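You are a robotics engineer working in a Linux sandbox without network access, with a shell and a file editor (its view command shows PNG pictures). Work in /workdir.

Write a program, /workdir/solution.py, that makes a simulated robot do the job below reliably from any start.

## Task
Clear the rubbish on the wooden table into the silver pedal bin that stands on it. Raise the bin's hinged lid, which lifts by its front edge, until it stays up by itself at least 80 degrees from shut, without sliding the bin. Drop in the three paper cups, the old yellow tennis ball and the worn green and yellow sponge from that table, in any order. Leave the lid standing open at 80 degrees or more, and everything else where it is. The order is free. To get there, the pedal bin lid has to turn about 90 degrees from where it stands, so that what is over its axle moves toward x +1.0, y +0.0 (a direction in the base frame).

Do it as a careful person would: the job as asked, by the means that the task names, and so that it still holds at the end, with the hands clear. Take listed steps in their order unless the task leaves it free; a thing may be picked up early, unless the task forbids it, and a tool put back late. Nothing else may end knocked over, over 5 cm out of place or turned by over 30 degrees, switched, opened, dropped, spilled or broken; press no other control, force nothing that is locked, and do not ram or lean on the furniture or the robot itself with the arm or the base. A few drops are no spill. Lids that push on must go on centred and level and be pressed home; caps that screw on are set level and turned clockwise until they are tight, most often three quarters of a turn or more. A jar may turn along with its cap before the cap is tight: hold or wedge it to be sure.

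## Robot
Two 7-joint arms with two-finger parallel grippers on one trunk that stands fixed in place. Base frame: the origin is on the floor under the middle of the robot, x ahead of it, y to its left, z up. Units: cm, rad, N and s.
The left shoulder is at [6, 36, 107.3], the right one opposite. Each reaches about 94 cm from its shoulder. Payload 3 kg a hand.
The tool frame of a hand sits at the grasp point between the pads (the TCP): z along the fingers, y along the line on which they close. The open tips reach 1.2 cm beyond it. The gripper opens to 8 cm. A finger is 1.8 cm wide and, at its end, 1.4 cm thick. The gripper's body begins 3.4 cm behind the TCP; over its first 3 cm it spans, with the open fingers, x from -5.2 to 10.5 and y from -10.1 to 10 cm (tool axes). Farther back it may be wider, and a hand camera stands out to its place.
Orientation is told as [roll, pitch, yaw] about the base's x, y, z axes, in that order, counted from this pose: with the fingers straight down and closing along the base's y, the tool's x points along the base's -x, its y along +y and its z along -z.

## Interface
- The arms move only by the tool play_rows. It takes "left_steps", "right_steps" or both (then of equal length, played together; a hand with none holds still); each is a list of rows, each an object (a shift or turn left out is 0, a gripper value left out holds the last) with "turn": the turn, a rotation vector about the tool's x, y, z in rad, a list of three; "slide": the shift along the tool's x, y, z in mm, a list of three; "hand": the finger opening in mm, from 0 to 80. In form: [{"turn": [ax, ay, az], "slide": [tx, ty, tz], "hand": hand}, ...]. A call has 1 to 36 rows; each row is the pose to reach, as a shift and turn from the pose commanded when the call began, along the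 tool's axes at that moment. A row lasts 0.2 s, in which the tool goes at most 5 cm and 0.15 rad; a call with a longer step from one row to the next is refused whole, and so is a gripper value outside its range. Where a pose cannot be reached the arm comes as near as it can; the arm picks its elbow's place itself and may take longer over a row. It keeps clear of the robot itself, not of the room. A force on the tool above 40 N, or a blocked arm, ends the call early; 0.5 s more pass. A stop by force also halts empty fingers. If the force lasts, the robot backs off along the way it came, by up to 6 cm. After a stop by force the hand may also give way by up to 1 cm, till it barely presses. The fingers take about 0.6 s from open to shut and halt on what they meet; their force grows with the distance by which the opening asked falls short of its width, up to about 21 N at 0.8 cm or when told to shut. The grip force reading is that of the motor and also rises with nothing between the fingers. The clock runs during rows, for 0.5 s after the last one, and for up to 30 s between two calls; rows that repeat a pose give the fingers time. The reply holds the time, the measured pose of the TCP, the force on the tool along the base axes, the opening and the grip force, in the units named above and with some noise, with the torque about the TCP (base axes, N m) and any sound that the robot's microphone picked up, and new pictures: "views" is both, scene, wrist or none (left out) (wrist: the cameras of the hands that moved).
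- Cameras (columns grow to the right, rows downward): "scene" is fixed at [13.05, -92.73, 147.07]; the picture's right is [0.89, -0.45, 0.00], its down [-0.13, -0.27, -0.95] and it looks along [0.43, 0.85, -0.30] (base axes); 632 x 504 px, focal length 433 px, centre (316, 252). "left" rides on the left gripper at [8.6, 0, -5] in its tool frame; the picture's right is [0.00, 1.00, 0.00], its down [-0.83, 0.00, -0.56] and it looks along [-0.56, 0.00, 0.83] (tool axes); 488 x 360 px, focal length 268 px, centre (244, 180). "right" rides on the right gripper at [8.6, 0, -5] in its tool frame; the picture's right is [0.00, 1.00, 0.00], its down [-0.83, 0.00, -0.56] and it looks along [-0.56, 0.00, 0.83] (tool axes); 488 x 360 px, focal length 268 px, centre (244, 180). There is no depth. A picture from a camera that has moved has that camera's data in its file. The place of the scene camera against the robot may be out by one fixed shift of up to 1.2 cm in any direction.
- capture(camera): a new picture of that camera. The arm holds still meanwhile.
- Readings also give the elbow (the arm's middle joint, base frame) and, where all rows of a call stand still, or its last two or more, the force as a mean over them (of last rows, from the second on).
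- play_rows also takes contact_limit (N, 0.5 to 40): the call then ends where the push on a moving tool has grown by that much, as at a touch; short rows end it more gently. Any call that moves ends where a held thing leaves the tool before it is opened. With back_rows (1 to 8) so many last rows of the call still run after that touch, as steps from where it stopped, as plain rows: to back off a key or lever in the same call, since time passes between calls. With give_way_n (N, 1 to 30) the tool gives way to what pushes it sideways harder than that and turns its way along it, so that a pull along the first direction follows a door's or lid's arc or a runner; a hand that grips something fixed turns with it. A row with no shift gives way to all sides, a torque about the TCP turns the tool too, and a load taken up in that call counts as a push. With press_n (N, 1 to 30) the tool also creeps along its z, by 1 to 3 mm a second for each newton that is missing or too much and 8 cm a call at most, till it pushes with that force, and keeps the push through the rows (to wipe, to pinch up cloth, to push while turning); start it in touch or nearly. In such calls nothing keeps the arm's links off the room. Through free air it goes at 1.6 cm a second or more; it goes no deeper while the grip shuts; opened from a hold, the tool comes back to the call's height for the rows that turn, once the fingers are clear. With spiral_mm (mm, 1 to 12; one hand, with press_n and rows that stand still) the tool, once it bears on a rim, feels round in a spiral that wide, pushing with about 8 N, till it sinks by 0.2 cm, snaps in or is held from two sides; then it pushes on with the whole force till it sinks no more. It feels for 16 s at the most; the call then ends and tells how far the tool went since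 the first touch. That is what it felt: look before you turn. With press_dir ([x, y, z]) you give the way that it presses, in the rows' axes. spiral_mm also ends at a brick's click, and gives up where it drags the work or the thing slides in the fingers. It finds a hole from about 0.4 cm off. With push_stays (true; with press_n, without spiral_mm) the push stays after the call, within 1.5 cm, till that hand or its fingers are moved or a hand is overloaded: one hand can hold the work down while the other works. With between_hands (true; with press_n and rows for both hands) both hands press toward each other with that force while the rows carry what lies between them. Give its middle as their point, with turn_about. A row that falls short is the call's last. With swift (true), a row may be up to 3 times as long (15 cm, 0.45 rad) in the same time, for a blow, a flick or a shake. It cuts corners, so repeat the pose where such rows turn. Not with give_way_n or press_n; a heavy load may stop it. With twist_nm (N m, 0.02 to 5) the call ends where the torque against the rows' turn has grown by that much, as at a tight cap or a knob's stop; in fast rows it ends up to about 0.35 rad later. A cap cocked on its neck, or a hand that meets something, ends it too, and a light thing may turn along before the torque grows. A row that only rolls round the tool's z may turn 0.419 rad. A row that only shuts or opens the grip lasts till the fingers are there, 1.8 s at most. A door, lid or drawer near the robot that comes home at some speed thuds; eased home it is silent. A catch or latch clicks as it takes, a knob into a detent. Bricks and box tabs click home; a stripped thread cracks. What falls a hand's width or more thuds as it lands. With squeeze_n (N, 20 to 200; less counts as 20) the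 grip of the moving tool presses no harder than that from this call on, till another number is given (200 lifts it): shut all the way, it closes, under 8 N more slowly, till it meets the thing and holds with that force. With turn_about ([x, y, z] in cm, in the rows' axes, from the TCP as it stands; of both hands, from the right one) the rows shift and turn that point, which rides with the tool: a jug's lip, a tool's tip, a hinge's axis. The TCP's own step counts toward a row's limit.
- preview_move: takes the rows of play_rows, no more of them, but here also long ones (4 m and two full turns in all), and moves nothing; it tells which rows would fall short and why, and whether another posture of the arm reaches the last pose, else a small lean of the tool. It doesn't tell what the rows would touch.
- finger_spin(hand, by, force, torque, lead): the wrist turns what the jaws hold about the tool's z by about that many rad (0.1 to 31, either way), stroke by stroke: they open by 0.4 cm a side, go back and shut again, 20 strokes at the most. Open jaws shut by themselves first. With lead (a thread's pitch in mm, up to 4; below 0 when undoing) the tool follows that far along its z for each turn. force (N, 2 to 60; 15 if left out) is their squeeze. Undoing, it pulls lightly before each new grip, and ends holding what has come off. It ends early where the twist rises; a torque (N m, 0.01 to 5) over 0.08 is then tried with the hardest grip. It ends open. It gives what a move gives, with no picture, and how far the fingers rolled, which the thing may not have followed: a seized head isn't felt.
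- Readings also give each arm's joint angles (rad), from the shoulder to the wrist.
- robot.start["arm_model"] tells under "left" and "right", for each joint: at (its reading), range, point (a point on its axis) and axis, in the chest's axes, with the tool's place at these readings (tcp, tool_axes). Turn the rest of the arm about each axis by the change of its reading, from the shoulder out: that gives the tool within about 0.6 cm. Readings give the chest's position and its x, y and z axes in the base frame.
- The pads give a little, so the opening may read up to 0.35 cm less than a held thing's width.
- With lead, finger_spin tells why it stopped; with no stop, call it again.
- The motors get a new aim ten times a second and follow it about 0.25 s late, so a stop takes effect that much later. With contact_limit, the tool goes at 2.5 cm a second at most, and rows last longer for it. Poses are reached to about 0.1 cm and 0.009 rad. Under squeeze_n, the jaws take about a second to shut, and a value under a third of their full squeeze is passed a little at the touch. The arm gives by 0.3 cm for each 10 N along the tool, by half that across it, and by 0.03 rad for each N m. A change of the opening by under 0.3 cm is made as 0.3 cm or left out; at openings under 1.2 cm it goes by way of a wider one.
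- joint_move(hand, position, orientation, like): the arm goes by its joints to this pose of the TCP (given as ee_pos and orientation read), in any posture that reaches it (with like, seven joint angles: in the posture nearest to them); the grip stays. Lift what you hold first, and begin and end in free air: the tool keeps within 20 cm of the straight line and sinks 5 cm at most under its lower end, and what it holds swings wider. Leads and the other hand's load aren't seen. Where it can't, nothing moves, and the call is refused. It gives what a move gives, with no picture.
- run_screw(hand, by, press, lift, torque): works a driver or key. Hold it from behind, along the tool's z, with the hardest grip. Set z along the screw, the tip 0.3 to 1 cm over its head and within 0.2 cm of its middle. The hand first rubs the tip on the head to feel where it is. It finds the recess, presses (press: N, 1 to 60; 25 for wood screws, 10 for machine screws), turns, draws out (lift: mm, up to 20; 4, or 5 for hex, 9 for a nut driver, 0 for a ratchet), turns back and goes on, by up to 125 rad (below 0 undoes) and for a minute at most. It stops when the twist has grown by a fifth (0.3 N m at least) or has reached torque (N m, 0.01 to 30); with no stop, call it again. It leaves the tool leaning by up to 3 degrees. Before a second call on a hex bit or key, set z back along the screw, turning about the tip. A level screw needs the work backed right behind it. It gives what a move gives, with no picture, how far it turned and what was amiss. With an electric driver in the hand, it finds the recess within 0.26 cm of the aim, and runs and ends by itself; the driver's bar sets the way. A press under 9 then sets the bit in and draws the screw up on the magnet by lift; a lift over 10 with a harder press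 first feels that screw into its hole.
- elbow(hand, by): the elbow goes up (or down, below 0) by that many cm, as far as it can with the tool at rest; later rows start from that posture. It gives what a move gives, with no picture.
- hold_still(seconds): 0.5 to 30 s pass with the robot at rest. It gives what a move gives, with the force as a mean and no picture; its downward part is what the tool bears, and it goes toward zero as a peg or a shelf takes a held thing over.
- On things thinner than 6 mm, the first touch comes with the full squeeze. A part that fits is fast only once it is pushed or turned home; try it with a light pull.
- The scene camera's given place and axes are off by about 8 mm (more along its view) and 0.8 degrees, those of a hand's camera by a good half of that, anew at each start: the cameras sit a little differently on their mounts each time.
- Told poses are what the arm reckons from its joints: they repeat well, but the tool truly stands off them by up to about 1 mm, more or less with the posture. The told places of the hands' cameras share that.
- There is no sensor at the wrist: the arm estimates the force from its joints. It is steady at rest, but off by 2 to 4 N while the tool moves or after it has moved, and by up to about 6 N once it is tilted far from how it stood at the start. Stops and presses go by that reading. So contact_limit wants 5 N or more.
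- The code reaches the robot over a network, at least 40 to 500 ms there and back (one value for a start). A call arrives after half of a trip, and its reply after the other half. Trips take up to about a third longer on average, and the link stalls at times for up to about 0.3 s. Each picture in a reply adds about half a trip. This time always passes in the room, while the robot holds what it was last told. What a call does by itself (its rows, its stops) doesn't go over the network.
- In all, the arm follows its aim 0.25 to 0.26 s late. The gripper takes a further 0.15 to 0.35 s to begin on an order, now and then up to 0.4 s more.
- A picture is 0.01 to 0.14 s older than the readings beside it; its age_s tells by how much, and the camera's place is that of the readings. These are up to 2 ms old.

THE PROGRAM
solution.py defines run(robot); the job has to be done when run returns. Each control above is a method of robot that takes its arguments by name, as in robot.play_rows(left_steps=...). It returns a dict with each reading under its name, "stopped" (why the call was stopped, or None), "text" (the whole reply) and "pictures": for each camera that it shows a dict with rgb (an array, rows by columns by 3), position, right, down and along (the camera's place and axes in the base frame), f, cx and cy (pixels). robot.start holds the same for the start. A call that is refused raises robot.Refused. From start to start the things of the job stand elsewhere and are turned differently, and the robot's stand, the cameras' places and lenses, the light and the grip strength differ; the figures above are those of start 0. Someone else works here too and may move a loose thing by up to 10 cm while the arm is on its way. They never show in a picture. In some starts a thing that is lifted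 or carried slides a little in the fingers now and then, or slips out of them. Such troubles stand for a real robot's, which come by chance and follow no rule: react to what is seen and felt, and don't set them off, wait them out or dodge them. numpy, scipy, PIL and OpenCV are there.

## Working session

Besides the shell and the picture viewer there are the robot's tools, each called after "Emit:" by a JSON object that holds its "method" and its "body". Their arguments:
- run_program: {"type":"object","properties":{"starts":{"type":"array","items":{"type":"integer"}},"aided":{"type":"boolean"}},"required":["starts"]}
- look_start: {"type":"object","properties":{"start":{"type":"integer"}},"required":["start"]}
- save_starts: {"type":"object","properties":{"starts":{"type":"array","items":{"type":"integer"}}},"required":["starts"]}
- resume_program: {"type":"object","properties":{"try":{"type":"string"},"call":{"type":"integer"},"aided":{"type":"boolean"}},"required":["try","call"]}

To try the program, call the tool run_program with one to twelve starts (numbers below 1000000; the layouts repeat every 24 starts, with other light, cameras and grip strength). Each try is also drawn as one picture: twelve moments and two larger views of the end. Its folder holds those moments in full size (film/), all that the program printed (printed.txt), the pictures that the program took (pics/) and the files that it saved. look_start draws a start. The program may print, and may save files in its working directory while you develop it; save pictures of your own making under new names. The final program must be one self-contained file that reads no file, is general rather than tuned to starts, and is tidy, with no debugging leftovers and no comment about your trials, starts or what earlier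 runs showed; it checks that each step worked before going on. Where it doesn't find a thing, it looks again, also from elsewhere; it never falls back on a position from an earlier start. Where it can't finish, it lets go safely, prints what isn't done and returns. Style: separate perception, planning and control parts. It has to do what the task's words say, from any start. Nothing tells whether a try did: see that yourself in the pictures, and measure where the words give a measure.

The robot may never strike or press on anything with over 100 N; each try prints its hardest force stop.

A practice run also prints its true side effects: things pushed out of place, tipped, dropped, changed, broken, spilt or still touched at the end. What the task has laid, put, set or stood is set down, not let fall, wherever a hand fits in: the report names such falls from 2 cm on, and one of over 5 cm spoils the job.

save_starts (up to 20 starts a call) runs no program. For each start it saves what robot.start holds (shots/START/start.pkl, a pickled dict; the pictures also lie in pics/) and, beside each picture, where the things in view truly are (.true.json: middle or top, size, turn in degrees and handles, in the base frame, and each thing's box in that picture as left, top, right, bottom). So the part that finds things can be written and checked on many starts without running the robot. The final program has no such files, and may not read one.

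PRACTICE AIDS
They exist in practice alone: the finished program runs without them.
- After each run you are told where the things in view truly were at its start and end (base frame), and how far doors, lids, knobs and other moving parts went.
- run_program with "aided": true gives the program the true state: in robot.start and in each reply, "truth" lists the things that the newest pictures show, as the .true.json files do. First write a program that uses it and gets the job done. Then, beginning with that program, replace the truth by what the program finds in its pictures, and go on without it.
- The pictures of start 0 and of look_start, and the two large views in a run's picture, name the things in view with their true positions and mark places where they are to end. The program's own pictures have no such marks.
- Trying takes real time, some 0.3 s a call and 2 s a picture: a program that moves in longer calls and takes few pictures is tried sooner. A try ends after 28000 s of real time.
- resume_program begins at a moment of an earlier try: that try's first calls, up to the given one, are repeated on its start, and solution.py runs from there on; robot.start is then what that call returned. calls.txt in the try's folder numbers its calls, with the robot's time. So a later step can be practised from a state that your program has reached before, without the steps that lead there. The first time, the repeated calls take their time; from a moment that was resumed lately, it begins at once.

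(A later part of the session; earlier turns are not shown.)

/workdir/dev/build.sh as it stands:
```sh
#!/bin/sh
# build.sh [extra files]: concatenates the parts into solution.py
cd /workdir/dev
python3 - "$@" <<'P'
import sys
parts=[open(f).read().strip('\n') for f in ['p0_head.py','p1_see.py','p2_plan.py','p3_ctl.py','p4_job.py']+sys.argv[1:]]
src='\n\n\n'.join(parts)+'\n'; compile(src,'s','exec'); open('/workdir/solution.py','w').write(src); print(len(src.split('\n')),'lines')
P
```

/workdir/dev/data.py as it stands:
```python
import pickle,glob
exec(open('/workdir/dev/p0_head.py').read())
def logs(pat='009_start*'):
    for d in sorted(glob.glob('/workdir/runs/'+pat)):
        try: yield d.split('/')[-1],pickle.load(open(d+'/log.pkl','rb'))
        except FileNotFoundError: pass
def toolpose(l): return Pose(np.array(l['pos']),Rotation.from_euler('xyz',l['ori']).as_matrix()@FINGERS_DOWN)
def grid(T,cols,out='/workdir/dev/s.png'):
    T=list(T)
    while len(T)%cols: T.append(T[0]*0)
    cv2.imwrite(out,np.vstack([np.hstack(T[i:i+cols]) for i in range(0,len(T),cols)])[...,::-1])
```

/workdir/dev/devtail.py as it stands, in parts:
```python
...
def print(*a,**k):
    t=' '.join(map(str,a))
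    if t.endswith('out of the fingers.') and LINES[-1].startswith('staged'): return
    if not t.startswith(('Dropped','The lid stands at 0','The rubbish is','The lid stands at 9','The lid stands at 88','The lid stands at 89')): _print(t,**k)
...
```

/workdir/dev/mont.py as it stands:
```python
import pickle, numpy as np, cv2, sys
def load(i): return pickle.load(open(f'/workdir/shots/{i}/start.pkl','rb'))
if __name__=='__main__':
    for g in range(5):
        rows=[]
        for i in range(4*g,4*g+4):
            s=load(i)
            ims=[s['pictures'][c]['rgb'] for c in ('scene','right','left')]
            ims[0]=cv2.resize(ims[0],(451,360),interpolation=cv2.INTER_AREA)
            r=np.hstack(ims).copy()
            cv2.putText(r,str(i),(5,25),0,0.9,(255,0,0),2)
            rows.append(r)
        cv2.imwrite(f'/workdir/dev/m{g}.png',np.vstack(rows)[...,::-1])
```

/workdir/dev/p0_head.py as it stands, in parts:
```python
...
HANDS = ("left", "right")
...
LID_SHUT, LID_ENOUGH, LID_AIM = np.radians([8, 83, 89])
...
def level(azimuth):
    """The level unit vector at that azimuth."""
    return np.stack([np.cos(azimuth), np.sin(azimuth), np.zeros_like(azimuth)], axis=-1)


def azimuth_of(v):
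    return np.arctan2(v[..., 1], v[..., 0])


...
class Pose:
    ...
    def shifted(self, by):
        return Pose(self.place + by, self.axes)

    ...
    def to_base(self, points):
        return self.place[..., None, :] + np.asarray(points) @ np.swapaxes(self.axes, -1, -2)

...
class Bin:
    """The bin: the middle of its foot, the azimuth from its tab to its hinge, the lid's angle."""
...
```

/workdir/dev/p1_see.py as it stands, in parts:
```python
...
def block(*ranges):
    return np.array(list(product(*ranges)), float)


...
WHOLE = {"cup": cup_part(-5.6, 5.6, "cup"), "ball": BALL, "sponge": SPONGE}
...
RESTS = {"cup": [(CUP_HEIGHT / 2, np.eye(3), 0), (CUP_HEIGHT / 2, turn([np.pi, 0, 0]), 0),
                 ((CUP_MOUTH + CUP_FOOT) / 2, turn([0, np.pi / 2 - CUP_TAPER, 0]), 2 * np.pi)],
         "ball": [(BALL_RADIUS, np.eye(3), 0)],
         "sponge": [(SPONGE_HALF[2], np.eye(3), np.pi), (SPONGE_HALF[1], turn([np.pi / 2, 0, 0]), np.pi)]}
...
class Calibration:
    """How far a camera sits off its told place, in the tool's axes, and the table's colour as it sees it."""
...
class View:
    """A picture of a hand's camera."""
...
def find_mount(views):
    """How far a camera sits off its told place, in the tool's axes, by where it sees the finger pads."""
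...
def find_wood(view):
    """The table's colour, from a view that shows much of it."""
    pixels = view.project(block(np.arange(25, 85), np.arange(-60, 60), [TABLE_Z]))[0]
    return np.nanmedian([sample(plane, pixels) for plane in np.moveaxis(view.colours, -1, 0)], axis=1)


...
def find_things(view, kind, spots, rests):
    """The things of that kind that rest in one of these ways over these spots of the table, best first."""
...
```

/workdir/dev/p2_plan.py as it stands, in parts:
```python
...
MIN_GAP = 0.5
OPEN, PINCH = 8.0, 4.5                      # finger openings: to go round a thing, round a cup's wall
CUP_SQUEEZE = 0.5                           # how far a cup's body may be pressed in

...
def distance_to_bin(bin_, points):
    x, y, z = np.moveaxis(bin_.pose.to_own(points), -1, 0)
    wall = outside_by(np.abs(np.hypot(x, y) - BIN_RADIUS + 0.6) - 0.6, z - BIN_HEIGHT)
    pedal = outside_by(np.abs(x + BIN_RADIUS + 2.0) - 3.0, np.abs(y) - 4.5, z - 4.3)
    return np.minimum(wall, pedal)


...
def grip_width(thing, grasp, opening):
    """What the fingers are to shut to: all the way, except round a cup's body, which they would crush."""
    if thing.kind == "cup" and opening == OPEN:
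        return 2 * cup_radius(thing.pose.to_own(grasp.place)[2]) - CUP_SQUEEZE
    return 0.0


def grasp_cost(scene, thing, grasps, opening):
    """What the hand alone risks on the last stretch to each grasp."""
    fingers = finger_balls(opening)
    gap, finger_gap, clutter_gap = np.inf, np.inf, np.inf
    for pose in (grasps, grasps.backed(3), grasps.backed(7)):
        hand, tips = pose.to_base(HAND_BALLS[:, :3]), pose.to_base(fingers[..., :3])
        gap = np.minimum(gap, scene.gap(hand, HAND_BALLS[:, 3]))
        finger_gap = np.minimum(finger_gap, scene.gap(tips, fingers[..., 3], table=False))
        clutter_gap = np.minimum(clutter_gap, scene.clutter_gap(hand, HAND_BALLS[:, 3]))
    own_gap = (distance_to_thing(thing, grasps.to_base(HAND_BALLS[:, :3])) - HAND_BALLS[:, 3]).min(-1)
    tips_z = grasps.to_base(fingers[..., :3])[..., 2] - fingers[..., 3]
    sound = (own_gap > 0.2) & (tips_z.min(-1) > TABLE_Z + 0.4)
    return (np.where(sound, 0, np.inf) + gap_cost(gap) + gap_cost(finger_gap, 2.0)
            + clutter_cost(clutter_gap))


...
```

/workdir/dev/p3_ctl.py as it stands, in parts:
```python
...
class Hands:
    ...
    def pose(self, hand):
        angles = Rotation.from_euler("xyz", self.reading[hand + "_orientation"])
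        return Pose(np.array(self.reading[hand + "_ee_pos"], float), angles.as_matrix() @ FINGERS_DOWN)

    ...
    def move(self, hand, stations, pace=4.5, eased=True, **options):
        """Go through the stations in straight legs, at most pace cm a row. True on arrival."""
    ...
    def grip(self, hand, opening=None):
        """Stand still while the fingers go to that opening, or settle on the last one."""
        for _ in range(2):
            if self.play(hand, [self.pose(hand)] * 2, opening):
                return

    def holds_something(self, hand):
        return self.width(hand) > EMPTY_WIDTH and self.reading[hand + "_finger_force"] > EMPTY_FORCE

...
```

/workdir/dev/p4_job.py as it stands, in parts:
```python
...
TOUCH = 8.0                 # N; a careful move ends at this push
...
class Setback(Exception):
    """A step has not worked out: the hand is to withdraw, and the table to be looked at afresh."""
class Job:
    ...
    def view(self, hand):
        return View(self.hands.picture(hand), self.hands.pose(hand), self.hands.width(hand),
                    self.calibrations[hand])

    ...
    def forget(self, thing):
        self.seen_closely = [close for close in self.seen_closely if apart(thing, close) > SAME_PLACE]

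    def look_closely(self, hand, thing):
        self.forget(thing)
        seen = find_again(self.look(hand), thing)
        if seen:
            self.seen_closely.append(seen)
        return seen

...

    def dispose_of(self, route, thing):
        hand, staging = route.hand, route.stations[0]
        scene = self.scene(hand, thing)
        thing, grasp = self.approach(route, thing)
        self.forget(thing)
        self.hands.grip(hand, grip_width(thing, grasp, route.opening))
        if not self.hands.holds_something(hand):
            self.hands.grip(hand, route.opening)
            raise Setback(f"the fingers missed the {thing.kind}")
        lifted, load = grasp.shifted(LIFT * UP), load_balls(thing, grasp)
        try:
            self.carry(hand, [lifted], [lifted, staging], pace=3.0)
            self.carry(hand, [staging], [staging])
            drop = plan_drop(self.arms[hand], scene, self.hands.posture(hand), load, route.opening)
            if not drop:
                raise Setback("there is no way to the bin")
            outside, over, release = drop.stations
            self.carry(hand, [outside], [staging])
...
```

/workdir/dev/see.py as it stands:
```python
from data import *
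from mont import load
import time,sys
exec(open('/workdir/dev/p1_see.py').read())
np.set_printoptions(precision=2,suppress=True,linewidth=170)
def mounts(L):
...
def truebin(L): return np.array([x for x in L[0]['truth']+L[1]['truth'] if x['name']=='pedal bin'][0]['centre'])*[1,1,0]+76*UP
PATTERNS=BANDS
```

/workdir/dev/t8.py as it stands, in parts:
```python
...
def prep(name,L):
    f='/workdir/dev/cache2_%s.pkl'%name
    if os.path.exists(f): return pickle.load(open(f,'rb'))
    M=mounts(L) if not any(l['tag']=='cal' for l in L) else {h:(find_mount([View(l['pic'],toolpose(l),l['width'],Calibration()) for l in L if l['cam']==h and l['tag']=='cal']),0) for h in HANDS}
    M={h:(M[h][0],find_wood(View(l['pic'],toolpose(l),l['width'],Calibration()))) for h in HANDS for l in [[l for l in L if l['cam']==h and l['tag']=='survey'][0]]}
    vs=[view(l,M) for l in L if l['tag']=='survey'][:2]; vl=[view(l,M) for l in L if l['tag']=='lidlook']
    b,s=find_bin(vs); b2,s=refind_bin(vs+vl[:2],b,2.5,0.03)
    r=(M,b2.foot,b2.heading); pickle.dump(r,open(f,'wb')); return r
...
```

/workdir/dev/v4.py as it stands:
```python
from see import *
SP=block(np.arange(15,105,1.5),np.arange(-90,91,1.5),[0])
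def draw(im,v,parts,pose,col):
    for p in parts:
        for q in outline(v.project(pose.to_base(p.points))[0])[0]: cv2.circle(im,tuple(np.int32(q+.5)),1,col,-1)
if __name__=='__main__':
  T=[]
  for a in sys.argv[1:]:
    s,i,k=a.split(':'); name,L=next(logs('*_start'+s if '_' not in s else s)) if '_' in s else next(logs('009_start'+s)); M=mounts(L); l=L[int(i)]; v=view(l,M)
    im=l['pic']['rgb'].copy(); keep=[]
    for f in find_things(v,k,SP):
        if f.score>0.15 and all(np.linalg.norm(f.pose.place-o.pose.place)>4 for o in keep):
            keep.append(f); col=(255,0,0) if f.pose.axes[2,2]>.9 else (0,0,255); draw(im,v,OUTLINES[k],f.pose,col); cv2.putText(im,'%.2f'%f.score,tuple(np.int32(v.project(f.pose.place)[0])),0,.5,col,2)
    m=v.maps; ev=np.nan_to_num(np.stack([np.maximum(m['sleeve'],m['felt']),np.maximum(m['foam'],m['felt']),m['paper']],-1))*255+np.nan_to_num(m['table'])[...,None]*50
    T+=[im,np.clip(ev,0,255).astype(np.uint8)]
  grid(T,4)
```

```bash
cd /workdir/dev; cp p4_job.py p4_v5.py; cp p2_plan.py p2_v5.py; python3 - <<'E'
s=open('p2_plan.py').read()
old='def grasp_cost('
new='''def room_making_shift(bin_, thing):
    """How far to draw a standing cup off the bin, so that it doesn't push the bin as it is pinched."""
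    if thing.kind != "cup" or thing.pose.axes[2, 2] < 0.7:
        return None
    gap = distance_to_bin(bin_, thing.pose.to_base(WHOLE["cup"].points)).min()
    return (2.5 - gap) * level(azimuth_of(thing.pose.place - bin_.foot)) if gap < 1.5 else None


def grasp_cost('''
s=s.replace(old,new,1)
s=s.replace('''OPEN, PINCH = 8.0, 4.5                      # finger openings: to go round a thing, round a cup's wall
''','''OPEN, PINCH, LOOSE = 8.0, 4.5, 1.5          # finger openings: round a thing, round a cup's wall, close to it
''')
open('p2_plan.py','w').write(s)
s=open('p4_job.py').read()
old=s[s.index('        self.forget(thing)\n        self.hands.grip(hand, grip_width'):s.index('        lifted, load =')]
s=s.replace(old,'        self.take(route, thing, grasp)\n')
s=s.replace('''    def dispose_of(''','''    def take(self, route, thing, grasp):
        hand, shift = route.hand, room_making_shift(self.bin, thing)
        self.forget(thing)
        if shift is not None:
            self.hands.grip(hand, LOOSE)
            self.hands.move(hand, [grasp.shifted(shift)], contact_limit=TOUCH)
        self.hands.grip(hand, grip_width(thing, grasp, route.opening))
        if not self.hands.holds_something(hand):
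            self.hands.grip(hand, route.opening)
            raise Setback(f"the fingers missed the {thing.kind}")

    def dispose_of(''')
open('p4_job.py','w').write(s)
E
./build.sh devtail.py
```

```text
1446 lines
```

Emit:
{"method": "resume_program", "body": {"try": "039_start216", "call": 258, "aided": true}}

```text
start 216: the program ran to its end; ended at 874 s after 106 calls; force stops 0; side effects: none; picture: runs/041_start216/film.png
truly, at the start (base frame, cm): pedal bin lid middle [74.9, -10.0, 112.3], turned to -0.0 degrees (shut 0.0, open 94.0); paper cup middle [65.1, -37.1, 81.6], turned -116.0 degrees; pedal bin middle [75.0, -10.0, 93.2], turned -90.0 degrees; paper cup middle [60.1, 23.6, 81.6], turned 112.0 degrees; paper cup middle [79.7, -35.8, 81.6], turned -142.0 degrees; tennis ball middle [78.4, 22.4, 79.3], turned 37.0 degrees; sponge middle [47.1, 26.5, 77.6]
truly, at the end (base frame, cm): pedal bin lid middle [89.0, -10.0, 123.5], turned to 90.1 degrees (shut 0.0, open 94.0); pedal bin middle [75.0, -10.0, 93.2], turned -90.0 degrees
truly, parts that move: pedal bin lid turns from 0 (shut) to 94 (open) degrees: -0 at the start, -0 to 90.1 on the way, 90.1 at the end; table box left latch turns from 0 (shut) to 150 (open) degrees: 148 at the start, 148 to 148 on the way, 148 at the end; pedal turns from 0 (shut) to 6 (open) degrees: -0 at the start, -0 to -0 on the way, -0 at the end; table box carry handle turns from 0 (shut) to 92 (open) degrees: -0 at the start, -0 to -0 on the way, -0 at the end
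Not done: a cup is no longer on the table but was not seen to go into the bin; a sponge is no longer on the table but was not seen to go into the bin.
```

Emit:
{"method": "run_program", "body": {"starts": [600,601,602,603,604,606,610,612,613,614,617,619]}}

```text
start 600: the program ran to its end; ended at 344 s after 151 calls; force stops 0; side effects: none; picture: runs/042_start600/film.png
truly, at the start (base frame, cm): pedal bin lid middle [74.9, -10.0, 112.3], turned to -0.0 degrees (shut 0.0, open 94.0); paper cup middle [65.1, -37.1, 81.6], turned -116.0 degrees; pedal bin middle [75.0, -10.0, 93.2], turned -90.0 degrees; paper cup middle [60.1, 23.6, 81.6], turned 112.0 degrees; paper cup middle [79.7, -35.8, 81.6], turned -142.0 degrees; tennis ball middle [78.4, 22.4, 79.3], turned 37.0 degrees; sponge middle [47.1, 26.5, 77.6]
truly, at the end (base frame, cm): pedal bin lid middle [88.8, -10.0, 123.5], turned to 89.5 degrees (shut 0.0, open 94.0); pedal bin middle [75.0, -10.0, 93.2], turned -90.0 degrees
truly, parts that move: pedal bin lid turns from 0 (shut) to 94 (open) degrees: -0 at the start, -0 to 89.5 on the way, 89.5 at the end; pedal turns from 0 (shut) to 6 (open) degrees: -0 at the start, -0 to -0 on the way, -0 at the end; table box left latch turns from 0 (shut) to 150 (open) degrees: 148 at the start, 148 to 148 on the way, 148 at the end; table box carry handle turns from 0 (shut) to 92 (open) degrees: -0 at the start, -0 to -0 on the way, -0 at the end

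start 601: the program ran to its end; ended at 357 s after 150 calls; force stops 0; side effects: none; picture: runs/042_start601/film.png
truly, at the start (base frame, cm): pedal bin lid middle [64.9, 10.0, 112.3], turned to -0.0 degrees (shut 0.0, open 94.0); paper cup middle [70.5, -18.7, 81.6], turned 103.0 degrees; pedal bin middle [65.0, 10.0, 93.2], turned -90.0 degrees; paper cup middle [72.9, 37.2, 81.6], turned 85.0 degrees; paper cup middle [83.8, -1.3, 81.6], turned 83.0 degrees; tennis ball middle [84.6, 35.8, 79.3], turned 122.0 degrees; sponge middle [36.2, 23.2, 77.6]
truly, at the end (base frame, cm): pedal bin lid middle [78.7, 10.0, 123.5], turned to 89.0 degrees (shut 0.0, open 94.0); pedal bin middle [65.0, 10.0, 93.2], turned -90.0 degrees
truly, parts that move: pedal bin lid turns from 0 (shut) to 94 (open) degrees: -0 at the start, -0 to 89 on the way, 89 at the end; pedal turns from 0 (shut) to 6 (open) degrees: -0 at the start, -0 to -0 on the way, -0 at the end; table box left latch turns from 0 (shut) to 150 (open) degrees: 148 at the start, 148 to 148 on the way, 148 at the end; table box carry handle turns from 0 (shut) to 92 (open) degrees: -0 at the start, -0 to -0 on the way, -0 at the end

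start 602: the program ran to its end; ended at 451 s after 174 calls; force stops 0; side effects: none; picture: runs/042_start602/film.png
truly, at the start (base frame, cm): pedal bin lid middle [59.9, -15.0, 112.3], turned to -0.0 degrees (shut 0.0, open 94.0); paper cup middle [51.0, -34.0, 81.6], turned -11.0 degrees; pedal bin middle [60.0, -15.0, 93.2], turned -90.0 degrees; paper cup middle [49.3, 12.9, 81.6], turned -114.0 degrees; paper cup middle [84.0, -34.6, 81.6], turned -9.0 degrees; tennis ball middle [72.4, 7.6, 79.3], turned -105.0 degrees; sponge middle [32.9, 12.4, 77.6]
truly, at the end (base frame, cm): pedal bin lid middle [73.8, -15.0, 123.5], turned to 89.6 degrees (shut 0.0, open 94.0); pedal bin middle [60.0, -15.0, 93.2], turned -90.0 degrees; paper cup middle [58.5, -19.3, 95.1], turned 11.0 degrees
truly, parts that move: pedal bin lid turns from 0 (shut) to 94 (open) degrees: -0 at the start, -0 to 89.6 on the way, 89.6 at the end; pedal turns from 0 (shut) to 6 (open) degrees: -0 at the start, -0 to -0 on the way, -0 at the end; table box left latch turns from 0 (shut) to 150 (open) degrees: 148 at the start, 148 to 148 on the way, 148 at the end; table box carry handle turns from 0 (shut) to 92 (open) degrees: -0 at the start, -0 to -0 on the way, -0 at the end
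Setback: the cup is not where it was seen before.

start 603: the program ran to its end; ended at 352 s after 151 calls; force stops 0; side effects: none; picture: runs/042_start603/film.png
truly, at the start (base frame, cm): pedal bin lid middle [64.9, -5.0, 112.3], turned to -0.0 degrees (shut 0.0, open 94.0); paper cup middle [50.8, -29.8, 81.6], turned -111.0 degrees; pedal bin middle [65.0, -5.0, 93.2], turned -90.0 degrees; paper cup middle [51.3, 20.8, 81.6], turned -161.0 degrees; paper cup middle [84.8, -32.5, 81.6], turned -25.0 degrees; tennis ball middle [66.3, 27.5, 79.3], turned -2.0 degrees; sponge middle [33.7, 2.9, 77.6]
truly, at the end (base frame, cm): pedal bin lid middle [78.9, -5.0, 123.5], turned to 89.9 degrees (shut 0.0, open 94.0); pedal bin middle [65.0, -5.0, 93.2], turned -90.0 degrees
truly, parts that move: pedal bin lid turns from 0 (shut) to 94 (open) degrees: -0 at the start, -0 to 89.9 on the way, 89.9 at the end; pedal turns from 0 (shut) to 6 (open) degrees: -0 at the start, -0 to -0 on the way, -0 at the end; table box left latch turns from 0 (shut) to 150 (open) degrees: 148 at the start, 148 to 148 on the way, 148 at the end; table box carry handle turns from 0 (shut) to 92 (open) degrees: -0 at the start, -0 to -0 on the way, -0 at the end

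start 604: the program ran to its end; ended at 340 s after 149 calls; force stops 0; side effects: none; picture: runs/042_start604/film.png
truly, at the start (base frame, cm): pedal bin lid middle [64.9, 5.0, 112.3], turned to -0.0 degrees (shut 0.0, open 94.0); paper cup middle [54.2, -26.0, 81.6], turned 162.0 degrees; pedal bin middle [65.0, 5.0, 93.2], turned -90.0 degrees; paper cup middle [52.4, 35.5, 81.6], turned -88.0 degrees; paper cup middle [84.4, -21.2, 81.6], turned 134.0 degrees; tennis ball middle [85.3, 35.9, 79.3], turned -8.0 degrees; sponge middle [31.3, 34.8, 77.6]
truly, at the end (base frame, cm): pedal bin lid middle [78.7, 5.0, 123.5], turned to 89.1 degrees (shut 0.0, open 94.0); pedal bin middle [65.0, 5.0, 93.2], turned -90.0 degrees
truly, parts that move: pedal bin lid turns from 0 (shut) to 94 (open) degrees: -0 at the start, -0 to 89.1 on the way, 89.1 at the end; pedal turns from 0 (shut) to 6 (open) degrees: -0 at the start, -0 to -0 on the way, -0 at the end; table box left latch turns from 0 (shut) to 150 (open) degrees: 148 at the start, 148 to 148 on the way, 148 at the end; table box right latch turns from 0 (shut) to 150 (open) degrees: 148 at the start, 148 to 148 on the way, 148 at the end; table box carry handle turns from 0 (shut) to 92 (open) degrees: -0 at the start, -0 to -0 on the way, -0 at the end

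start 606: the program ran to its end; ended at 402 s after 177 calls; force stops 0; side effects: none; picture: runs/042_start606/film.png
truly, at the start (base frame, cm): pedal bin lid middle [69.9, 10.0, 112.3], turned to -0.0 degrees (shut 0.0, open 94.0); paper cup middle [61.2, -10.7, 81.6], turned 87.0 degrees; pedal bin middle [70.0, 10.0, 93.2], turned -90.0 degrees; paper cup middle [55.6, 40.3, 81.6], turned -175.0 degrees; paper cup middle [83.8, -9.9, 81.6], turned 150.0 degrees; tennis ball middle [84.0, 29.1, 79.3], turned 72.0 degrees; sponge middle [38.9, 24.5, 77.6]
truly, at the end (base frame, cm): pedal bin lid middle [83.8, 10.0, 123.5], turned to 89.5 degrees (shut 0.0, open 94.0); pedal bin middle [70.0, 10.0, 93.2], turned -90.0 degrees
truly, parts that move: pedal bin lid turns from 0 (shut) to 94 (open) degrees: -0 at the start, -0 to 89.5 on the way, 89.5 at the end; pedal turns from 0 (shut) to 6 (open) degrees: -0 at the start, -0 to -0 on the way, -0 at the end; table box left latch turns from 0 (shut) to 150 (open) degrees: 148 at the start, 148 to 148 on the way, 148 at the end; table box carry handle turns from 0 (shut) to 92 (open) degrees: -0 at the start, -0 to -0 on the way, -0 at the end
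The lid stands at 87 degrees.
Setback: the cup is not where it was seen before.

start 610: the program ran to its end; ended at 342 s after 149 calls; force stops 0; side effects: none; picture: runs/042_start610/film.png
truly, at the start (base frame, cm): pedal bin lid middle [59.9, -5.0, 112.3], turned to -0.0 degrees (shut 0.0, open 94.0); paper cup middle [46.2, -29.5, 81.6], turned -91.0 degrees; pedal bin middle [60.0, -5.0, 93.2], turned -90.0 degrees; paper cup middle [60.3, 26.6, 81.6], turned -148.0 degrees; paper cup middle [85.4, -34.0, 81.6], turned 159.0 degrees; tennis ball middle [81.1, 14.8, 79.3], turned -125.0 degrees; sponge middle [29.1, 2.4, 77.6]
truly, at the end (base frame, cm): pedal bin lid middle [73.9, -5.0, 123.5], turned to 89.8 degrees (shut 0.0, open 94.0); pedal bin middle [60.0, -5.0, 93.2], turned -90.0 degrees; paper cup middle [55.8, -0.9, 99.4], turned 166.0 degrees
truly, parts that move: pedal bin lid turns from 0 (shut) to 94 (open) degrees: -0 at the start, -0 to 89.8 on the way, 89.8 at the end; pedal turns from 0 (shut) to 6 (open) degrees: -0 at the start, -0 to -0 on the way, -0 at the end; table box left latch turns from 0 (shut) to 150 (open) degrees: 148 at the start, 148 to 148 on the way, 148 at the end; table box carry handle turns from 0 (shut) to 92 (open) degrees: -0 at the start, -0 to -0 on the way, -0 at the end

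start 612: the program ran to its end; ended at 334 s after 147 calls; force stops 0; side effects: none; picture: runs/042_start612/film.png
truly, at the start (base frame, cm): pedal bin lid middle [64.9, 0.0, 112.3], turned to -0.0 degrees (shut 0.0, open 94.0); paper cup middle [60.2, -24.1, 81.6], turned 180.0 degrees; pedal bin middle [65.0, 0.0, 93.2], turned -90.0 degrees; paper cup middle [50.5, 38.5, 81.6], turned -77.0 degrees; paper cup middle [72.4, -22.8, 81.6], turned -25.0 degrees; tennis ball middle [68.6, 20.1, 79.3], turned 131.0 degrees; sponge middle [28.4, 34.1, 77.6]
truly, at the end (base frame, cm): pedal bin lid middle [78.8, 0.0, 123.5], turned to 89.2 degrees (shut 0.0, open 94.0); pedal bin middle [65.0, 0.0, 93.2], turned -90.0 degrees
truly, parts that move: pedal bin lid turns from 0 (shut) to 94 (open) degrees: -0 at the start, -0 to 89.2 on the way, 89.2 at the end; pedal turns from 0 (shut) to 6 (open) degrees: -0 at the start, -0 to -0 on the way, -0 at the end; table box left latch turns from 0 (shut) to 150 (open) degrees: 148 at the start, 148 to 148 on the way, 148 at the end; table box carry handle turns from 0 (shut) to 92 (open) degrees: -0 at the start, -0 to -0 on the way, -0 at the end
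   sponge [28.3 34. ] up1.0 s0.95/0.98 d0.2 left c10.0 n43 tilt40 o8.0

start 613: the program ran to its end; ended at 361 s after 147 calls; force stops 0; side effects: none; picture: runs/042_start613/film.png
truly, at the start (base frame, cm): pedal bin lid middle [74.9, 5.0, 112.3], turned to -0.0 degrees (shut 0.0, open 94.0); paper cup middle [61.5, -26.2, 81.6], turned -25.0 degrees; pedal bin middle [75.0, 5.0, 93.2], turned -90.0 degrees; paper cup middle [87.4, 28.7, 81.6], turned 47.0 degrees; paper cup middle [76.0, -21.3, 81.6], turned -118.0 degrees; tennis ball middle [61.4, 41.0, 79.3], turned 49.0 degrees; sponge middle [53.8, 11.8, 77.6]
truly, at the end (base frame, cm): pedal bin lid middle [88.9, 5.0, 123.5], turned to 90.0 degrees (shut 0.0, open 94.0); pedal bin middle [75.0, 5.0, 93.2], turned -90.0 degrees
truly, parts that move: pedal bin lid turns from 0 (shut) to 94 (open) degrees: -0 at the start, -0 to 90 on the way, 90 at the end; pedal turns from 0 (shut) to 6 (open) degrees: -0 at the start, -0 to -0 on the way, -0 at the end; table box left latch turns from 0 (shut) to 150 (open) degrees: 148 at the start, 148 to 148 on the way, 148 at the end; table box right latch turns from 0 (shut) to 150 (open) degrees: 148 at the start, 148 to 148 on the way, 148 at the end; table box carry handle turns from 0 (shut) to 92 (open) degrees: -0 at the start, -0 to -0 on the way, -0 at the end
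   sponge [53.9 11.8] up1.0 s0.92/0.99 d0.4 left c10.8 n43 tilt20 o8.0

start 614: the program ran to its end; ended at 354 s after 149 calls; force stops 0; side effects: none; picture: runs/042_start614/film.png
truly, at the start (base frame, cm): pedal bin lid middle [64.9, -10.0, 112.3], turned to -0.0 degrees (shut 0.0, open 94.0); paper cup middle [56.1, -31.8, 81.6], turned -81.0 degrees; pedal bin middle [65.0, -10.0, 93.2], turned -90.0 degrees; paper cup middle [54.2, 10.6, 81.6], turned -32.0 degrees; paper cup middle [88.9, -28.0, 81.6], turned 80.0 degrees; tennis ball middle [70.1, 13.5, 79.3], turned 27.0 degrees; sponge middle [53.6, 25.7, 77.6]
truly, at the end (base frame, cm): pedal bin lid middle [78.6, -10.0, 123.5], turned to 88.8 degrees (shut 0.0, open 94.0); pedal bin middle [65.0, -10.0, 93.2], turned -90.0 degrees; paper cup middle [67.4, -5.9, 90.2], turned 177.0 degrees
truly, parts that move: pedal bin lid turns from 0 (shut) to 94 (open) degrees: -0 at the start, -0 to 88.8 on the way, 88.8 at the end; pedal turns from 0 (shut) to 6 (open) degrees: -0 at the start, -0 to -0 on the way, -0 at the end; table box left latch turns from 0 (shut) to 150 (open) degrees: 148 at the start, 148 to 148 on the way, 148 at the end; table box carry handle turns from 0 (shut) to 92 (open) degrees: -0 at the start, -0 to -0 on the way, -0 at the end

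start 617: the program ran to its end; ended at 429 s after 176 calls; force stops 0; side effects: none; picture: runs/042_start617/film.png
truly, at the start (base frame, cm): pedal bin lid middle [59.9, 10.0, 112.3], turned to -0.0 degrees (shut 0.0, open 94.0); paper cup middle [47.5, -21.9, 81.6], turned 85.0 degrees; pedal bin middle [60.0, 10.0, 93.2], turned -90.0 degrees; paper cup middle [51.6, 40.4, 81.6], turned -93.0 degrees; paper cup middle [59.6, -18.7, 81.6], turned -177.0 degrees; tennis ball middle [64.2, 40.8, 79.3], turned 95.0 degrees; sponge middle [34.4, 11.9, 77.6]
truly, at the end (base frame, cm): pedal bin lid middle [73.8, 10.0, 123.5], turned to 89.5 degrees (shut 0.0, open 94.0); pedal bin middle [60.0, 10.0, 93.2], turned -90.0 degrees
truly, parts that move: pedal bin lid turns from 0 (shut) to 94 (open) degrees: -0 at the start, -0 to 89.5 on the way, 89.5 at the end; pedal turns from 0 (shut) to 6 (open) degrees: -0 at the start, -0 to -0 on the way, -0 at the end; table box left latch turns from 0 (shut) to 150 (open) degrees: 148 at the start, 148 to 148 on the way, 148 at the end; table box carry handle turns from 0 (shut) to 92 (open) degrees: -0 at the start, -0 to -0 on the way, -0 at the end; table box right latch turns from 0 (shut) to 150 (open) degrees: 148 at the start, 148 to 148 on the way, 148 at the end
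The lid stands at 1 degrees.
Setback: the cup is not where it was seen before.
   cup [ 47.5 -22. ] up1.0 s0.75/0.41 d0.8 right c1.1 n156 tilt5 o4.5

start 619: the program ran to its end; ended at 371 s after 149 calls; force stops 0; side effects: none; picture: runs/042_start619/film.png
truly, at the start (base frame, cm): pedal bin lid middle [59.9, -5.0, 112.3], turned to -0.0 degrees (shut 0.0, open 94.0); paper cup middle [68.9, -29.7, 81.6], turned -51.0 degrees; pedal bin middle [60.0, -5.0, 93.2], turned -90.0 degrees; paper cup middle [45.9, 26.9, 81.6], turned 160.0 degrees; paper cup middle [83.5, -23.5, 81.6], turned -83.0 degrees; tennis ball middle [60.6, 21.6, 79.3], turned 22.0 degrees; sponge middle [28.9, 26.6, 77.6]
truly, at the end (base frame, cm): pedal bin lid middle [73.7, -5.0, 123.5], turned to 89.1 degrees (shut 0.0, open 94.0); pedal bin middle [60.0, -5.0, 93.2], turned -90.0 degrees
truly, parts that move: pedal bin lid turns from 0 (shut) to 94 (open) degrees: -0 at the start, -0 to 89.1 on the way, 89.1 at the end; pedal turns from 0 (shut) to 6 (open) degrees: -0 at the start, -0 to -0 on the way, -0 at the end; table box left latch turns from 0 (shut) to 150 (open) degrees: 148 at the start, 148 to 148 on the way, 148 at the end; table box carry handle turns from 0 (shut) to 92 (open) degrees: -0 at the start, -0 to -0 on the way, -0 at the end
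```

```bash
cd /workdir/dev; cat /workdir/runs/042_start617/lines.txt | grep -v POST; cat > g6.py <<'E'
from t8 import *
name,L=next(logs(sys.argv[1])); M,foot,hd=prep(name,L); b=Bin(foot,hd,LID_AIM); print(M)
d=lambda t:t and (t.kind,t.pose.place.round(1).tolist(),t.pose.axes[2,2].round(2),round(float(t.score),2))
T=[]
for l in [l for l in L if l['tag']=='look']:
    v=view(l,M); span=np.arange(-9,9.1,1.); spots=block(span,span,[0])+[*l['pos'][:2],0]
    r=[[d(t) for t in find_things(v,'cup',spots,[r])] for r in RESTS['cup']]
    print(l['n'],l['cam'],l['pos'],r)
    if l['cam']=='right': T.append(cv2.putText(l['pic']['rgb'].copy(),str(l['n']),(5,20),0,.7,(255,0,0),2))
grid(T[:9],3)
E
python3 g6.py 042_start617; grep -n "def grid" -A6 t5.py t*.py | head -12
```

```text
bin [60.  10.1] [60.3  9.5] -1.7 right
sponge [34.3 11.8] up1.0 s0.88/0.97 d0.6 right c0.7 n43 tilt0 o8.0
cup [51.5 40.4] up1.0 s0.80/0.87 d0.4 left c0.6 n91 tilt5 o4.5
cup [ 59.7 -18.7] up1.0 s0.73/0.51 d1.0 left c0.8 n113 tilt5 o4.5
ball [64.1 40.8] up1.0 s0.68/0.83 d0.5 left c2.7 n135 tilt20 o8.0
cup [ 47.5 -22. ] up1.0 s0.75/0.41 d0.8 right c1.1 n156 tilt5 o4.5
{'left': (array([ 0.17, -0.03, -0.04]), array([ 0.2 , -0.29,  4.73], dtype=float32)), 'right': (array([-0.17,  0.45,  0.7 ]), array([ 0.14, -0.24,  4.84], dtype=float32))}
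40 right [34.39, 12.45, 90.91] [[], [], []]
42 right [34.38, 11.82, 84.42] [[], [], []]
62 left [48.93, -16.81, 97.91] [[('cup', [59.6, -18.6, 81.6], np.float64(1.0), 0.41), ('cup', [47.4, -21.8, 81.6], np.float64(1.0), 0.36)], [], []]
64 left [48.89, -17.28, 91.48] [[], [], []]
88 left [54.51, 39.13, 98.09] [[('cup', [51.5, 40.5, 81.6], np.float64(1.0), 0.89)], [], []]
90 left [54.69, 38.59, 91.58] [[('cup', [51.5, 40.4, 81.6], np.float64(1.0), 0.87)], [], []]
110 left [58.41, -16.87, 98.14] [[('cup', [59.8, -18.7, 81.6], np.float64(1.0), 0.56), ('cup', [47.6, -21.9, 81.6], np.float64(1.0), 0.55)], [('cup', [47.9, -23.3, 81.6], np.float64(-1.0), 0.39)], [('cup', [51.5, -21.7, 79.7], np.float64(0.13), 0.36)]]
112 left [57.15, -16.21, 91.5] [[], [('cup', [58.0, -18.4, 81.6], np.float64(-1.0), 0.33)], [('cup', [49.6, -19.7, 79.7], np.float64(0.13), 0.38)]]
132 left [62.01, 37.37, 91.87] [[], [], []]
134 left [62.96, 38.81, 85.75] [[], [], []]
153 right [51.89, -18.66, 98.05] [[('cup', [47.5, -22.1, 81.6], np.float64(1.0), 0.46)], [], []]
155 right [50.84, -18.77, 91.57] [[('cup', [47.5, -22.0, 81.6], np.float64(1.0), 0.41)], [('cup', [46.0, -22.7, 81.6], np.float64(-1.0), 0.35)], []]
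```

```bash
cd /workdir/dev; ls -t *.png | head -1; python3 - <<'E'
import pickle,cv2,numpy as np
L=pickle.load(open('/workdir/runs/042_start617/log.pkl','rb'))
T=[cv2.putText(l['pic']['rgb'].copy(),str(l['n']),(5,20),0,.7,(255,0,0),2) for l in L if l['n'] in (62,64,110,112,153,155)]
cv2.imwrite('z.png',np.vstack([np.hstack(T[0::2]),np.hstack(T[1::2])])[...,::-1])
E
```

```text
s.png
```

View /workdir/dev/z.png

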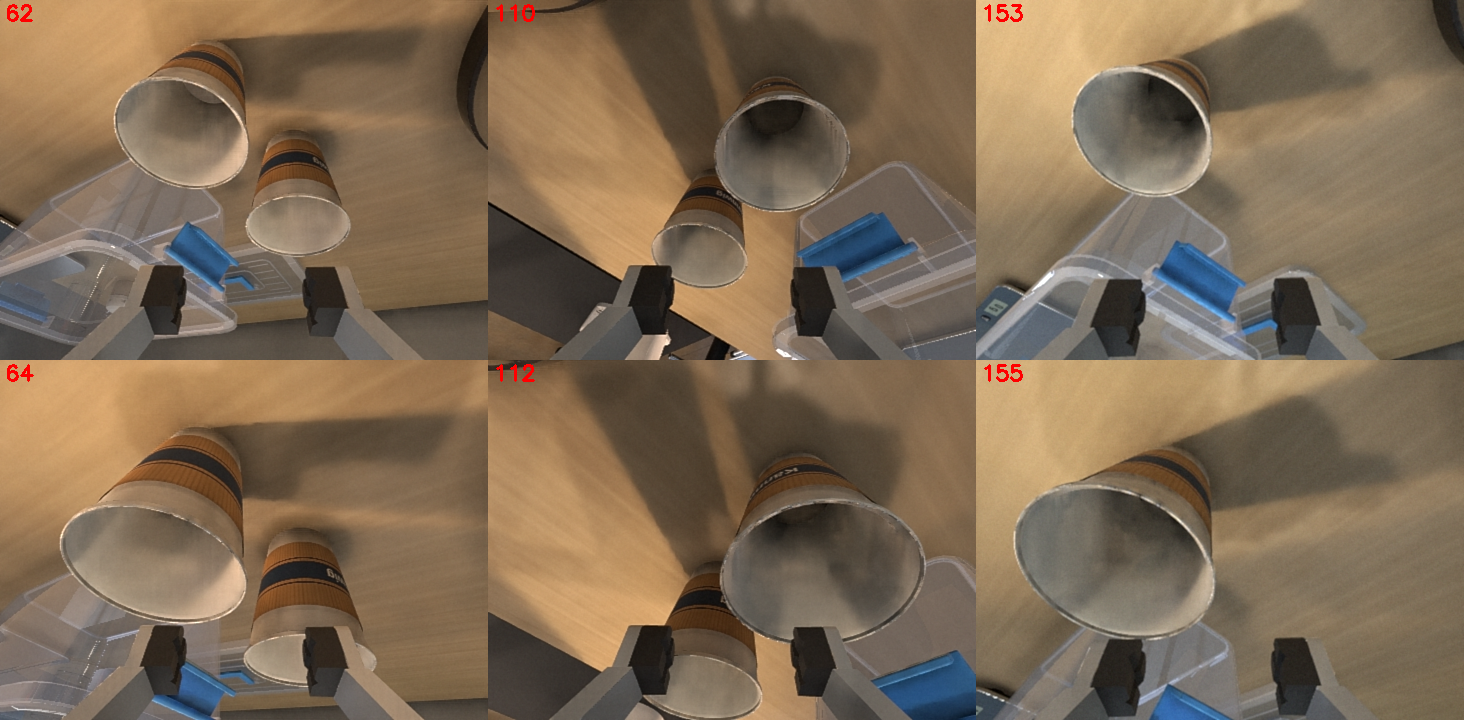

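```bash
cd /workdir/runs; python3 - <<'E'
import glob,re,numpy as np,collections
S=collections.defaultdict(list)
for f in sorted(glob.glob('0[234]*/lines.txt')):
    for l in open(f):
        m=re.match(r'(cup|ball|sponge) \[.*up(-?[\d.]+) s([\d.]+)/([\d.]+)',l)
        if m: S[m[1]].append((float(m[3]),float(m[4]),f[:13],m[2]))
for k,v in S.items():
    a=np.array([x[:2] for x in v]); print(k,len(v),'survey pct',np.percentile(a[:,0],[0,1,5,50]).round(2),'close',np.percentile(a[:,1],[0,1,5,50]).round(2))
    print('   ',sorted(v,key=lambda x:x[1])[:14]); print('   ',sorted(v)[:6])
E
cat /workdir/dev/t5.py | head -40; cat /workdir/dev/t16.py; du -sh /workdir/runs; ls /workdir/runs | wc -l
```

```text
sponge 131 survey pct [0.72 0.84 0.86 0.91] close [0.64 0.82 0.93 0.97]
    [(0.72, 0.64, '030_start182/', '0.0'), (0.87, 0.82, '028_start493/', '1.0'), (0.91, 0.83, '023_start85/l', '1.0'), (0.91, 0.85, '026_start109/', '1.0'), (0.95, 0.89, '030_start172/', '1.0'), (0.94, 0.91, '042_start619/', '1.0'), (0.91, 0.93, '020_start59/l', '0.9'), (0.95, 0.93, '026_start115/', '1.0'), (0.91, 0.94, '027_start249/', '1.0'), (0.95, 0.94, '030_start187/', '1.0'), (0.89, 0.94, '042_start606/', '1.0'), (0.93, 0.95, '026_start121/', '1.0'), (0.85, 0.95, '028_start481/', '1.0'), (0.89, 0.95, '028_start494/', '1.0')]
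    [(0.72, 0.64, '030_start182/', '0.0'), (0.84, 0.95, '037_start206/', '1.0'), (0.85, 0.95, '028_start481/', '1.0'), (0.85, 0.96, '035_start200/', '1.0'), (0.85, 0.97, '022_start99/l', '1.0'), (0.85, 0.99, '030_start173/', '1.0')]
cup 487 survey pct [0.4  0.48 0.54 0.79] close [0.38 0.44 0.54 0.8 ]
    [(0.72, 0.38, '022_start106/', '1.0'), (0.79, 0.41, '022_start97/l', '1.0'), (0.75, 0.41, '042_start617/', '1.0'), (0.6, 0.43, '027_start251/', '1.0'), (0.77, 0.43, '042_start612/', '1.0'), (0.73, 0.44, '042_start601/', '1.0'), (0.75, 0.45, '030_start184/', '1.0'), (0.72, 0.47, '022_start96/l', '0.1'), (0.74, 0.47, '041_start216/', '1.0'), (0.93, 0.48, '036_start194/', '0.1'), (0.7, 0.49, '020_start58/l', '1.0'), (0.72, 0.49, '037_start207/', '1.0'), (0.73, 0.49, '042_start612/', '1.0'), (0.79, 0.5, '026_start112/', '1.0')]
    [(0.4, 0.74, '037_start205/', '1.0'), (0.45, 0.87, '020_start61/l', '1.0'), (0.45, 0.87, '042_start602/', '1.0'), (0.47, 0.84, '042_start603/', '1.0'), (0.48, 0.7, '037_start206/', '1.0'), (0.48, 0.77, '027_start244/', '1.0')]
ball 140 survey pct [0.23 0.44 0.54 0.65] close [0.79 0.8  0.81 0.84]
    [(0.66, 0.79, '030_start170/', '1.0'), (0.6, 0.8, '020_start61/l', '1.0'), (0.67, 0.8, '022_start104/', '1.0'), (0.59, 0.8, '027_start255/', '1.0'), (0.81, 0.8, '030_start176/', '1.0'), (0.55, 0.81, '020_start58/l', '1.0'), (0.56, 0.81, '022_start99/l', '1.0'), (0.68, 0.81, '026_start111/', '1.0'), (0.56, 0.81, '028_start493/', '1.0'), (0.5, 0.81, '029_start149/', '1.0'), (0.61, 0.81, '030_start176/', '1.0'), (0.58, 0.81, '035_start200/', '1.0'), (0.63, 0.82, '020_start57/l', '1.0'), (0.73, 0.82, '020_start59/l', '1.0')]
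    [(0.23, 0.93, '039_start209/', '1.0'), (0.4, 0.86, '029_start152/', '1.0'), (0.5, 0.81, '029_start149/', '1.0'), (0.51, 0.86, '042_start604/', '1.0'), (0.52, 0.83, '027_start244/', '1.0'), (0.54, 0.83, '029_start152/', '1.0')]
from see import *
from v4 import draw
import re
def truth_bin(name):
    import json
    lay=int(name.split('start')[1])%24
    for f in glob.glob('/workdir/shots/%d/pics/*.true.json'%lay):
        for t in json.load(open(f)) if isinstance(json.load(open(f)),list) else json.load(open(f)).get('things',[]):
            if t['name']=='pedal bin': return np.array([*t['centre'][:2],76.])
if __name__=='__main__':
  T=[]
  for name,L in logs(sys.argv[1]):
    M={h:(find_mount([View(l['pic'],toolpose(l),l['width']) for l in L if l['cam']==h and l['tag']=='cal']),0) for h in HANDS}
    tb=truth_bin(name)
    vs=[view(l,M) for l in L if l['tag']=='survey'][:2]
    b,s=find_bin(vs); print(name,'err',b.foot-tb,np.degrees(b.heading).round(1),s.round(2))
    LL=[l for l in L if l['tag']=='lidlook']
    for i in range(0,len(LL),2):
        v2=[view(l,M) for l in LL[i:i+2]]
        A=np.arange(0,100,0.5); g=np.array([[*b.foot[:2],b.heading,a] for a in np.radians(A)])
        f=bin_fit(v2,g,[],LID_PARTS); f1=bin_fit(v2,g,[],LID_PARTS[:1]); f2=bin_fit(v2,g,[],LID_PARTS[1:])
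        far=np.abs(A-A[f.argmax()])>8
        mouth=b.pose.to_base(ring(BIN_RADIUS - 2, BIN_HEIGHT))
        print('   best %.1f %.2f second %.1f %.2f | at0 %.2f | tab %.1f %.2f edge %.1f %.2f'%(A[f.argmax()],f.max(),A[far][f[far].argmax()],f[far].max(),f[0],A[f1.argmax()],f1.max(),A[f2.argmax()],f2.max()),'mouth',[np.nanmedian(v.maps['dark'][v.covered_by(mouth)]).round(1) for v in v2])
        if i==0:
            for l,v in zip(LL[:2],v2):
                im=l['pic']['rgb'].copy(); draw(im,v,LID_PARTS,b.lid(np.radians(A[f.argmax()])),(255,0,0)); draw(im,v,BIN_PARTS,b.pose,(0,255,0)); T.append(im)
    for l in [l for l in L if l['tag']=='overtab'][:1]:
        v=view(l,M); b2,s2=refind_bin([v],b,2.5); print('   over err',b2.foot-tb,s2.round(2))
        im=l['pic']['rgb'].copy(); draw(im,v,LID_PARTS[:1],b2.lid(),(255,0,0)); draw(im,v,BIN_PARTS,b2.pose,(0,255,0)); T.append(im)
  grid(T[:12],3)
# whole-perception regression: wood, bin, tab, lid angle, survey margins, close looks
from t8 import *
from t10 import truth_things
KIND={'paper cup':'cup','tennis ball':'ball','sponge':'sponge'}
TH=dict(FOUND)
def work(name):
    name,L=next(logs(name)); M,foot,hd=prep(name,L); b=Bin(foot,hd); tb=truth_bin(name); o=name[:3]+name[9:]
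    o+=' wood %s %s'%(M['left'][1][:2],M['right'][1][:2])
    if tb is not None: o+=' bin %.1f %.1f°'%(np.linalg.norm(foot-tb),np.degrees(hd))
    for k in FOUND: FOUND[k]=0.1
    for l in [l for l in L if l['tag']=='overtab'][:1]:
        v=view(l,M); t=find_tab(v,b)
        o+=' tab %s %.2f'%((t.foot-tb)[:2].round(1) if tb is not None else '',bin_fit([v],np.array([*t.foot[:2],t.heading,0]),[],[replace(LID_PARTS[0],colour='plastic')]))
    LL=[l for l in L if l['tag']=='lidlook']
    o+=' lid %s'%[round(np.degrees(find_lid_angle([view(l,M) for l in LL[i:i+2]],b))) for i in range(0,len(LL),2)]
    tt=truth_things(name)+[(KIND[t['name']],np.array(t['centre'][:2])) for l in L for t in l['truth'] or [] if t['name'] in KIND]
    S=[l for l in L if l['tag']=='survey']; S=S[2:4]+S[-2:]; res={k:([],[]) for k in RUBBISH}
    for l in S:
        v=view(l,M); sp=spots_in_sight(v,b)
        for k in RUBBISH:
            for f in find_things(v,k,sp,RESTS[k]):
                if views_of(f,[v],b): res[k][any(kk==k and np.linalg.norm(p-f.pose.place[:2])<3 for kk,p in tt)].append((round(f.score,2),l['n']))
    for k in RUBBISH: o+=' %s %s/%s'%(k[0],*['%.2f'%x[0] if x else '-' for x in (min(res[k][1],default=None),max(res[k][0],default=None))])
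    return o
if __name__=='__main__':
    from multiprocessing import Pool
    names=[d.split('/')[-1] for p in sys.argv[1].split(',') for d in sorted(glob.glob('/workdir/runs/'+p)) if os.path.exists(d+'/log.pkl')]
    for o in Pool(2).imap(work,names): print(o,flush=True)
7.0G	/workdir/runs
176
```

```bash
cd /workdir/dev; cat see.py | head -30; cat > h1.py <<'E'
# dataset of close looks at upright cups: (name, log entry, Calibration, place)
from t8 import *
def work(name):
    name,L=next(logs(name)); d='/workdir/runs/'+name
    M={h:(find_mount([View(l['pic'],toolpose(l),l['width'],Calibration()) for l in L if l['cam']==h and l['tag']=='cal']),find_wood(View((s:=[l for l in L if l['cam']==h and l['tag']=='cal'][1])['pic'],toolpose(s),s['width'],Calibration()))) for h in HANDS}
    out=[]
    for line in open(d+'/lines.txt'):
        m=re.match(r'cup \[\s*(\S+)\s+(\S+?)\s*\] up1.0 .* n(\d+)',line)
        if m:
            for l in L:
                if l['tag']=='look' and int(m[3])-4<=l['n']<=int(m[3]): out.append((name,{k:v for k,v in l.items() if k!='truth'},M,np.array([float(m[1]),float(m[2]),81.6])))
    if name=='042_start617': out+=[(name,l,M,np.array([47.5,-21.9,81.6])) for l in L if l['n'] in(62,64)]
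    return out
if __name__=='__main__':
    from multiprocessing import Pool
    names=[d.split('/')[-1] for p in ('022*','026*','027*','028*','042*','030*','039*') for d in sorted(glob.glob('/workdir/runs/'+p)) if os.path.exists(d+'/log.pkl')]
    D=sum(Pool(2).map(work,names),[]); print(len(D)); pickle.dump(D,open('/tmp/close.pkl','wb'))
E
time python3 h1.py
```

```text
from data import *
from mont import load
import time,sys
exec(open('/workdir/dev/p1_see.py').read())
np.set_printoptions(precision=2,suppress=True,linewidth=170)
def mounts(L):
    return {h:(find_mount([View(l['pic'],toolpose(l),l['width'],Calibration())]),0) for h in HANDS for l in [[l for l in L if l['cam']==h and l['tag']=='survey'][0]]}
def view(l,M): return View(l['pic'],toolpose(l),l['width'],Calibration(*M[l['cam']])).without_fingers()
def truebin(L): return np.array([x for x in L[0]['truth']+L[1]['truth'] if x['name']=='pedal bin'][0]['centre'])*[1,1,0]+76*UP
PATTERNS=BANDS
536
real	0m45.711s
user	1m23.774s
sys	0m4.752s
```

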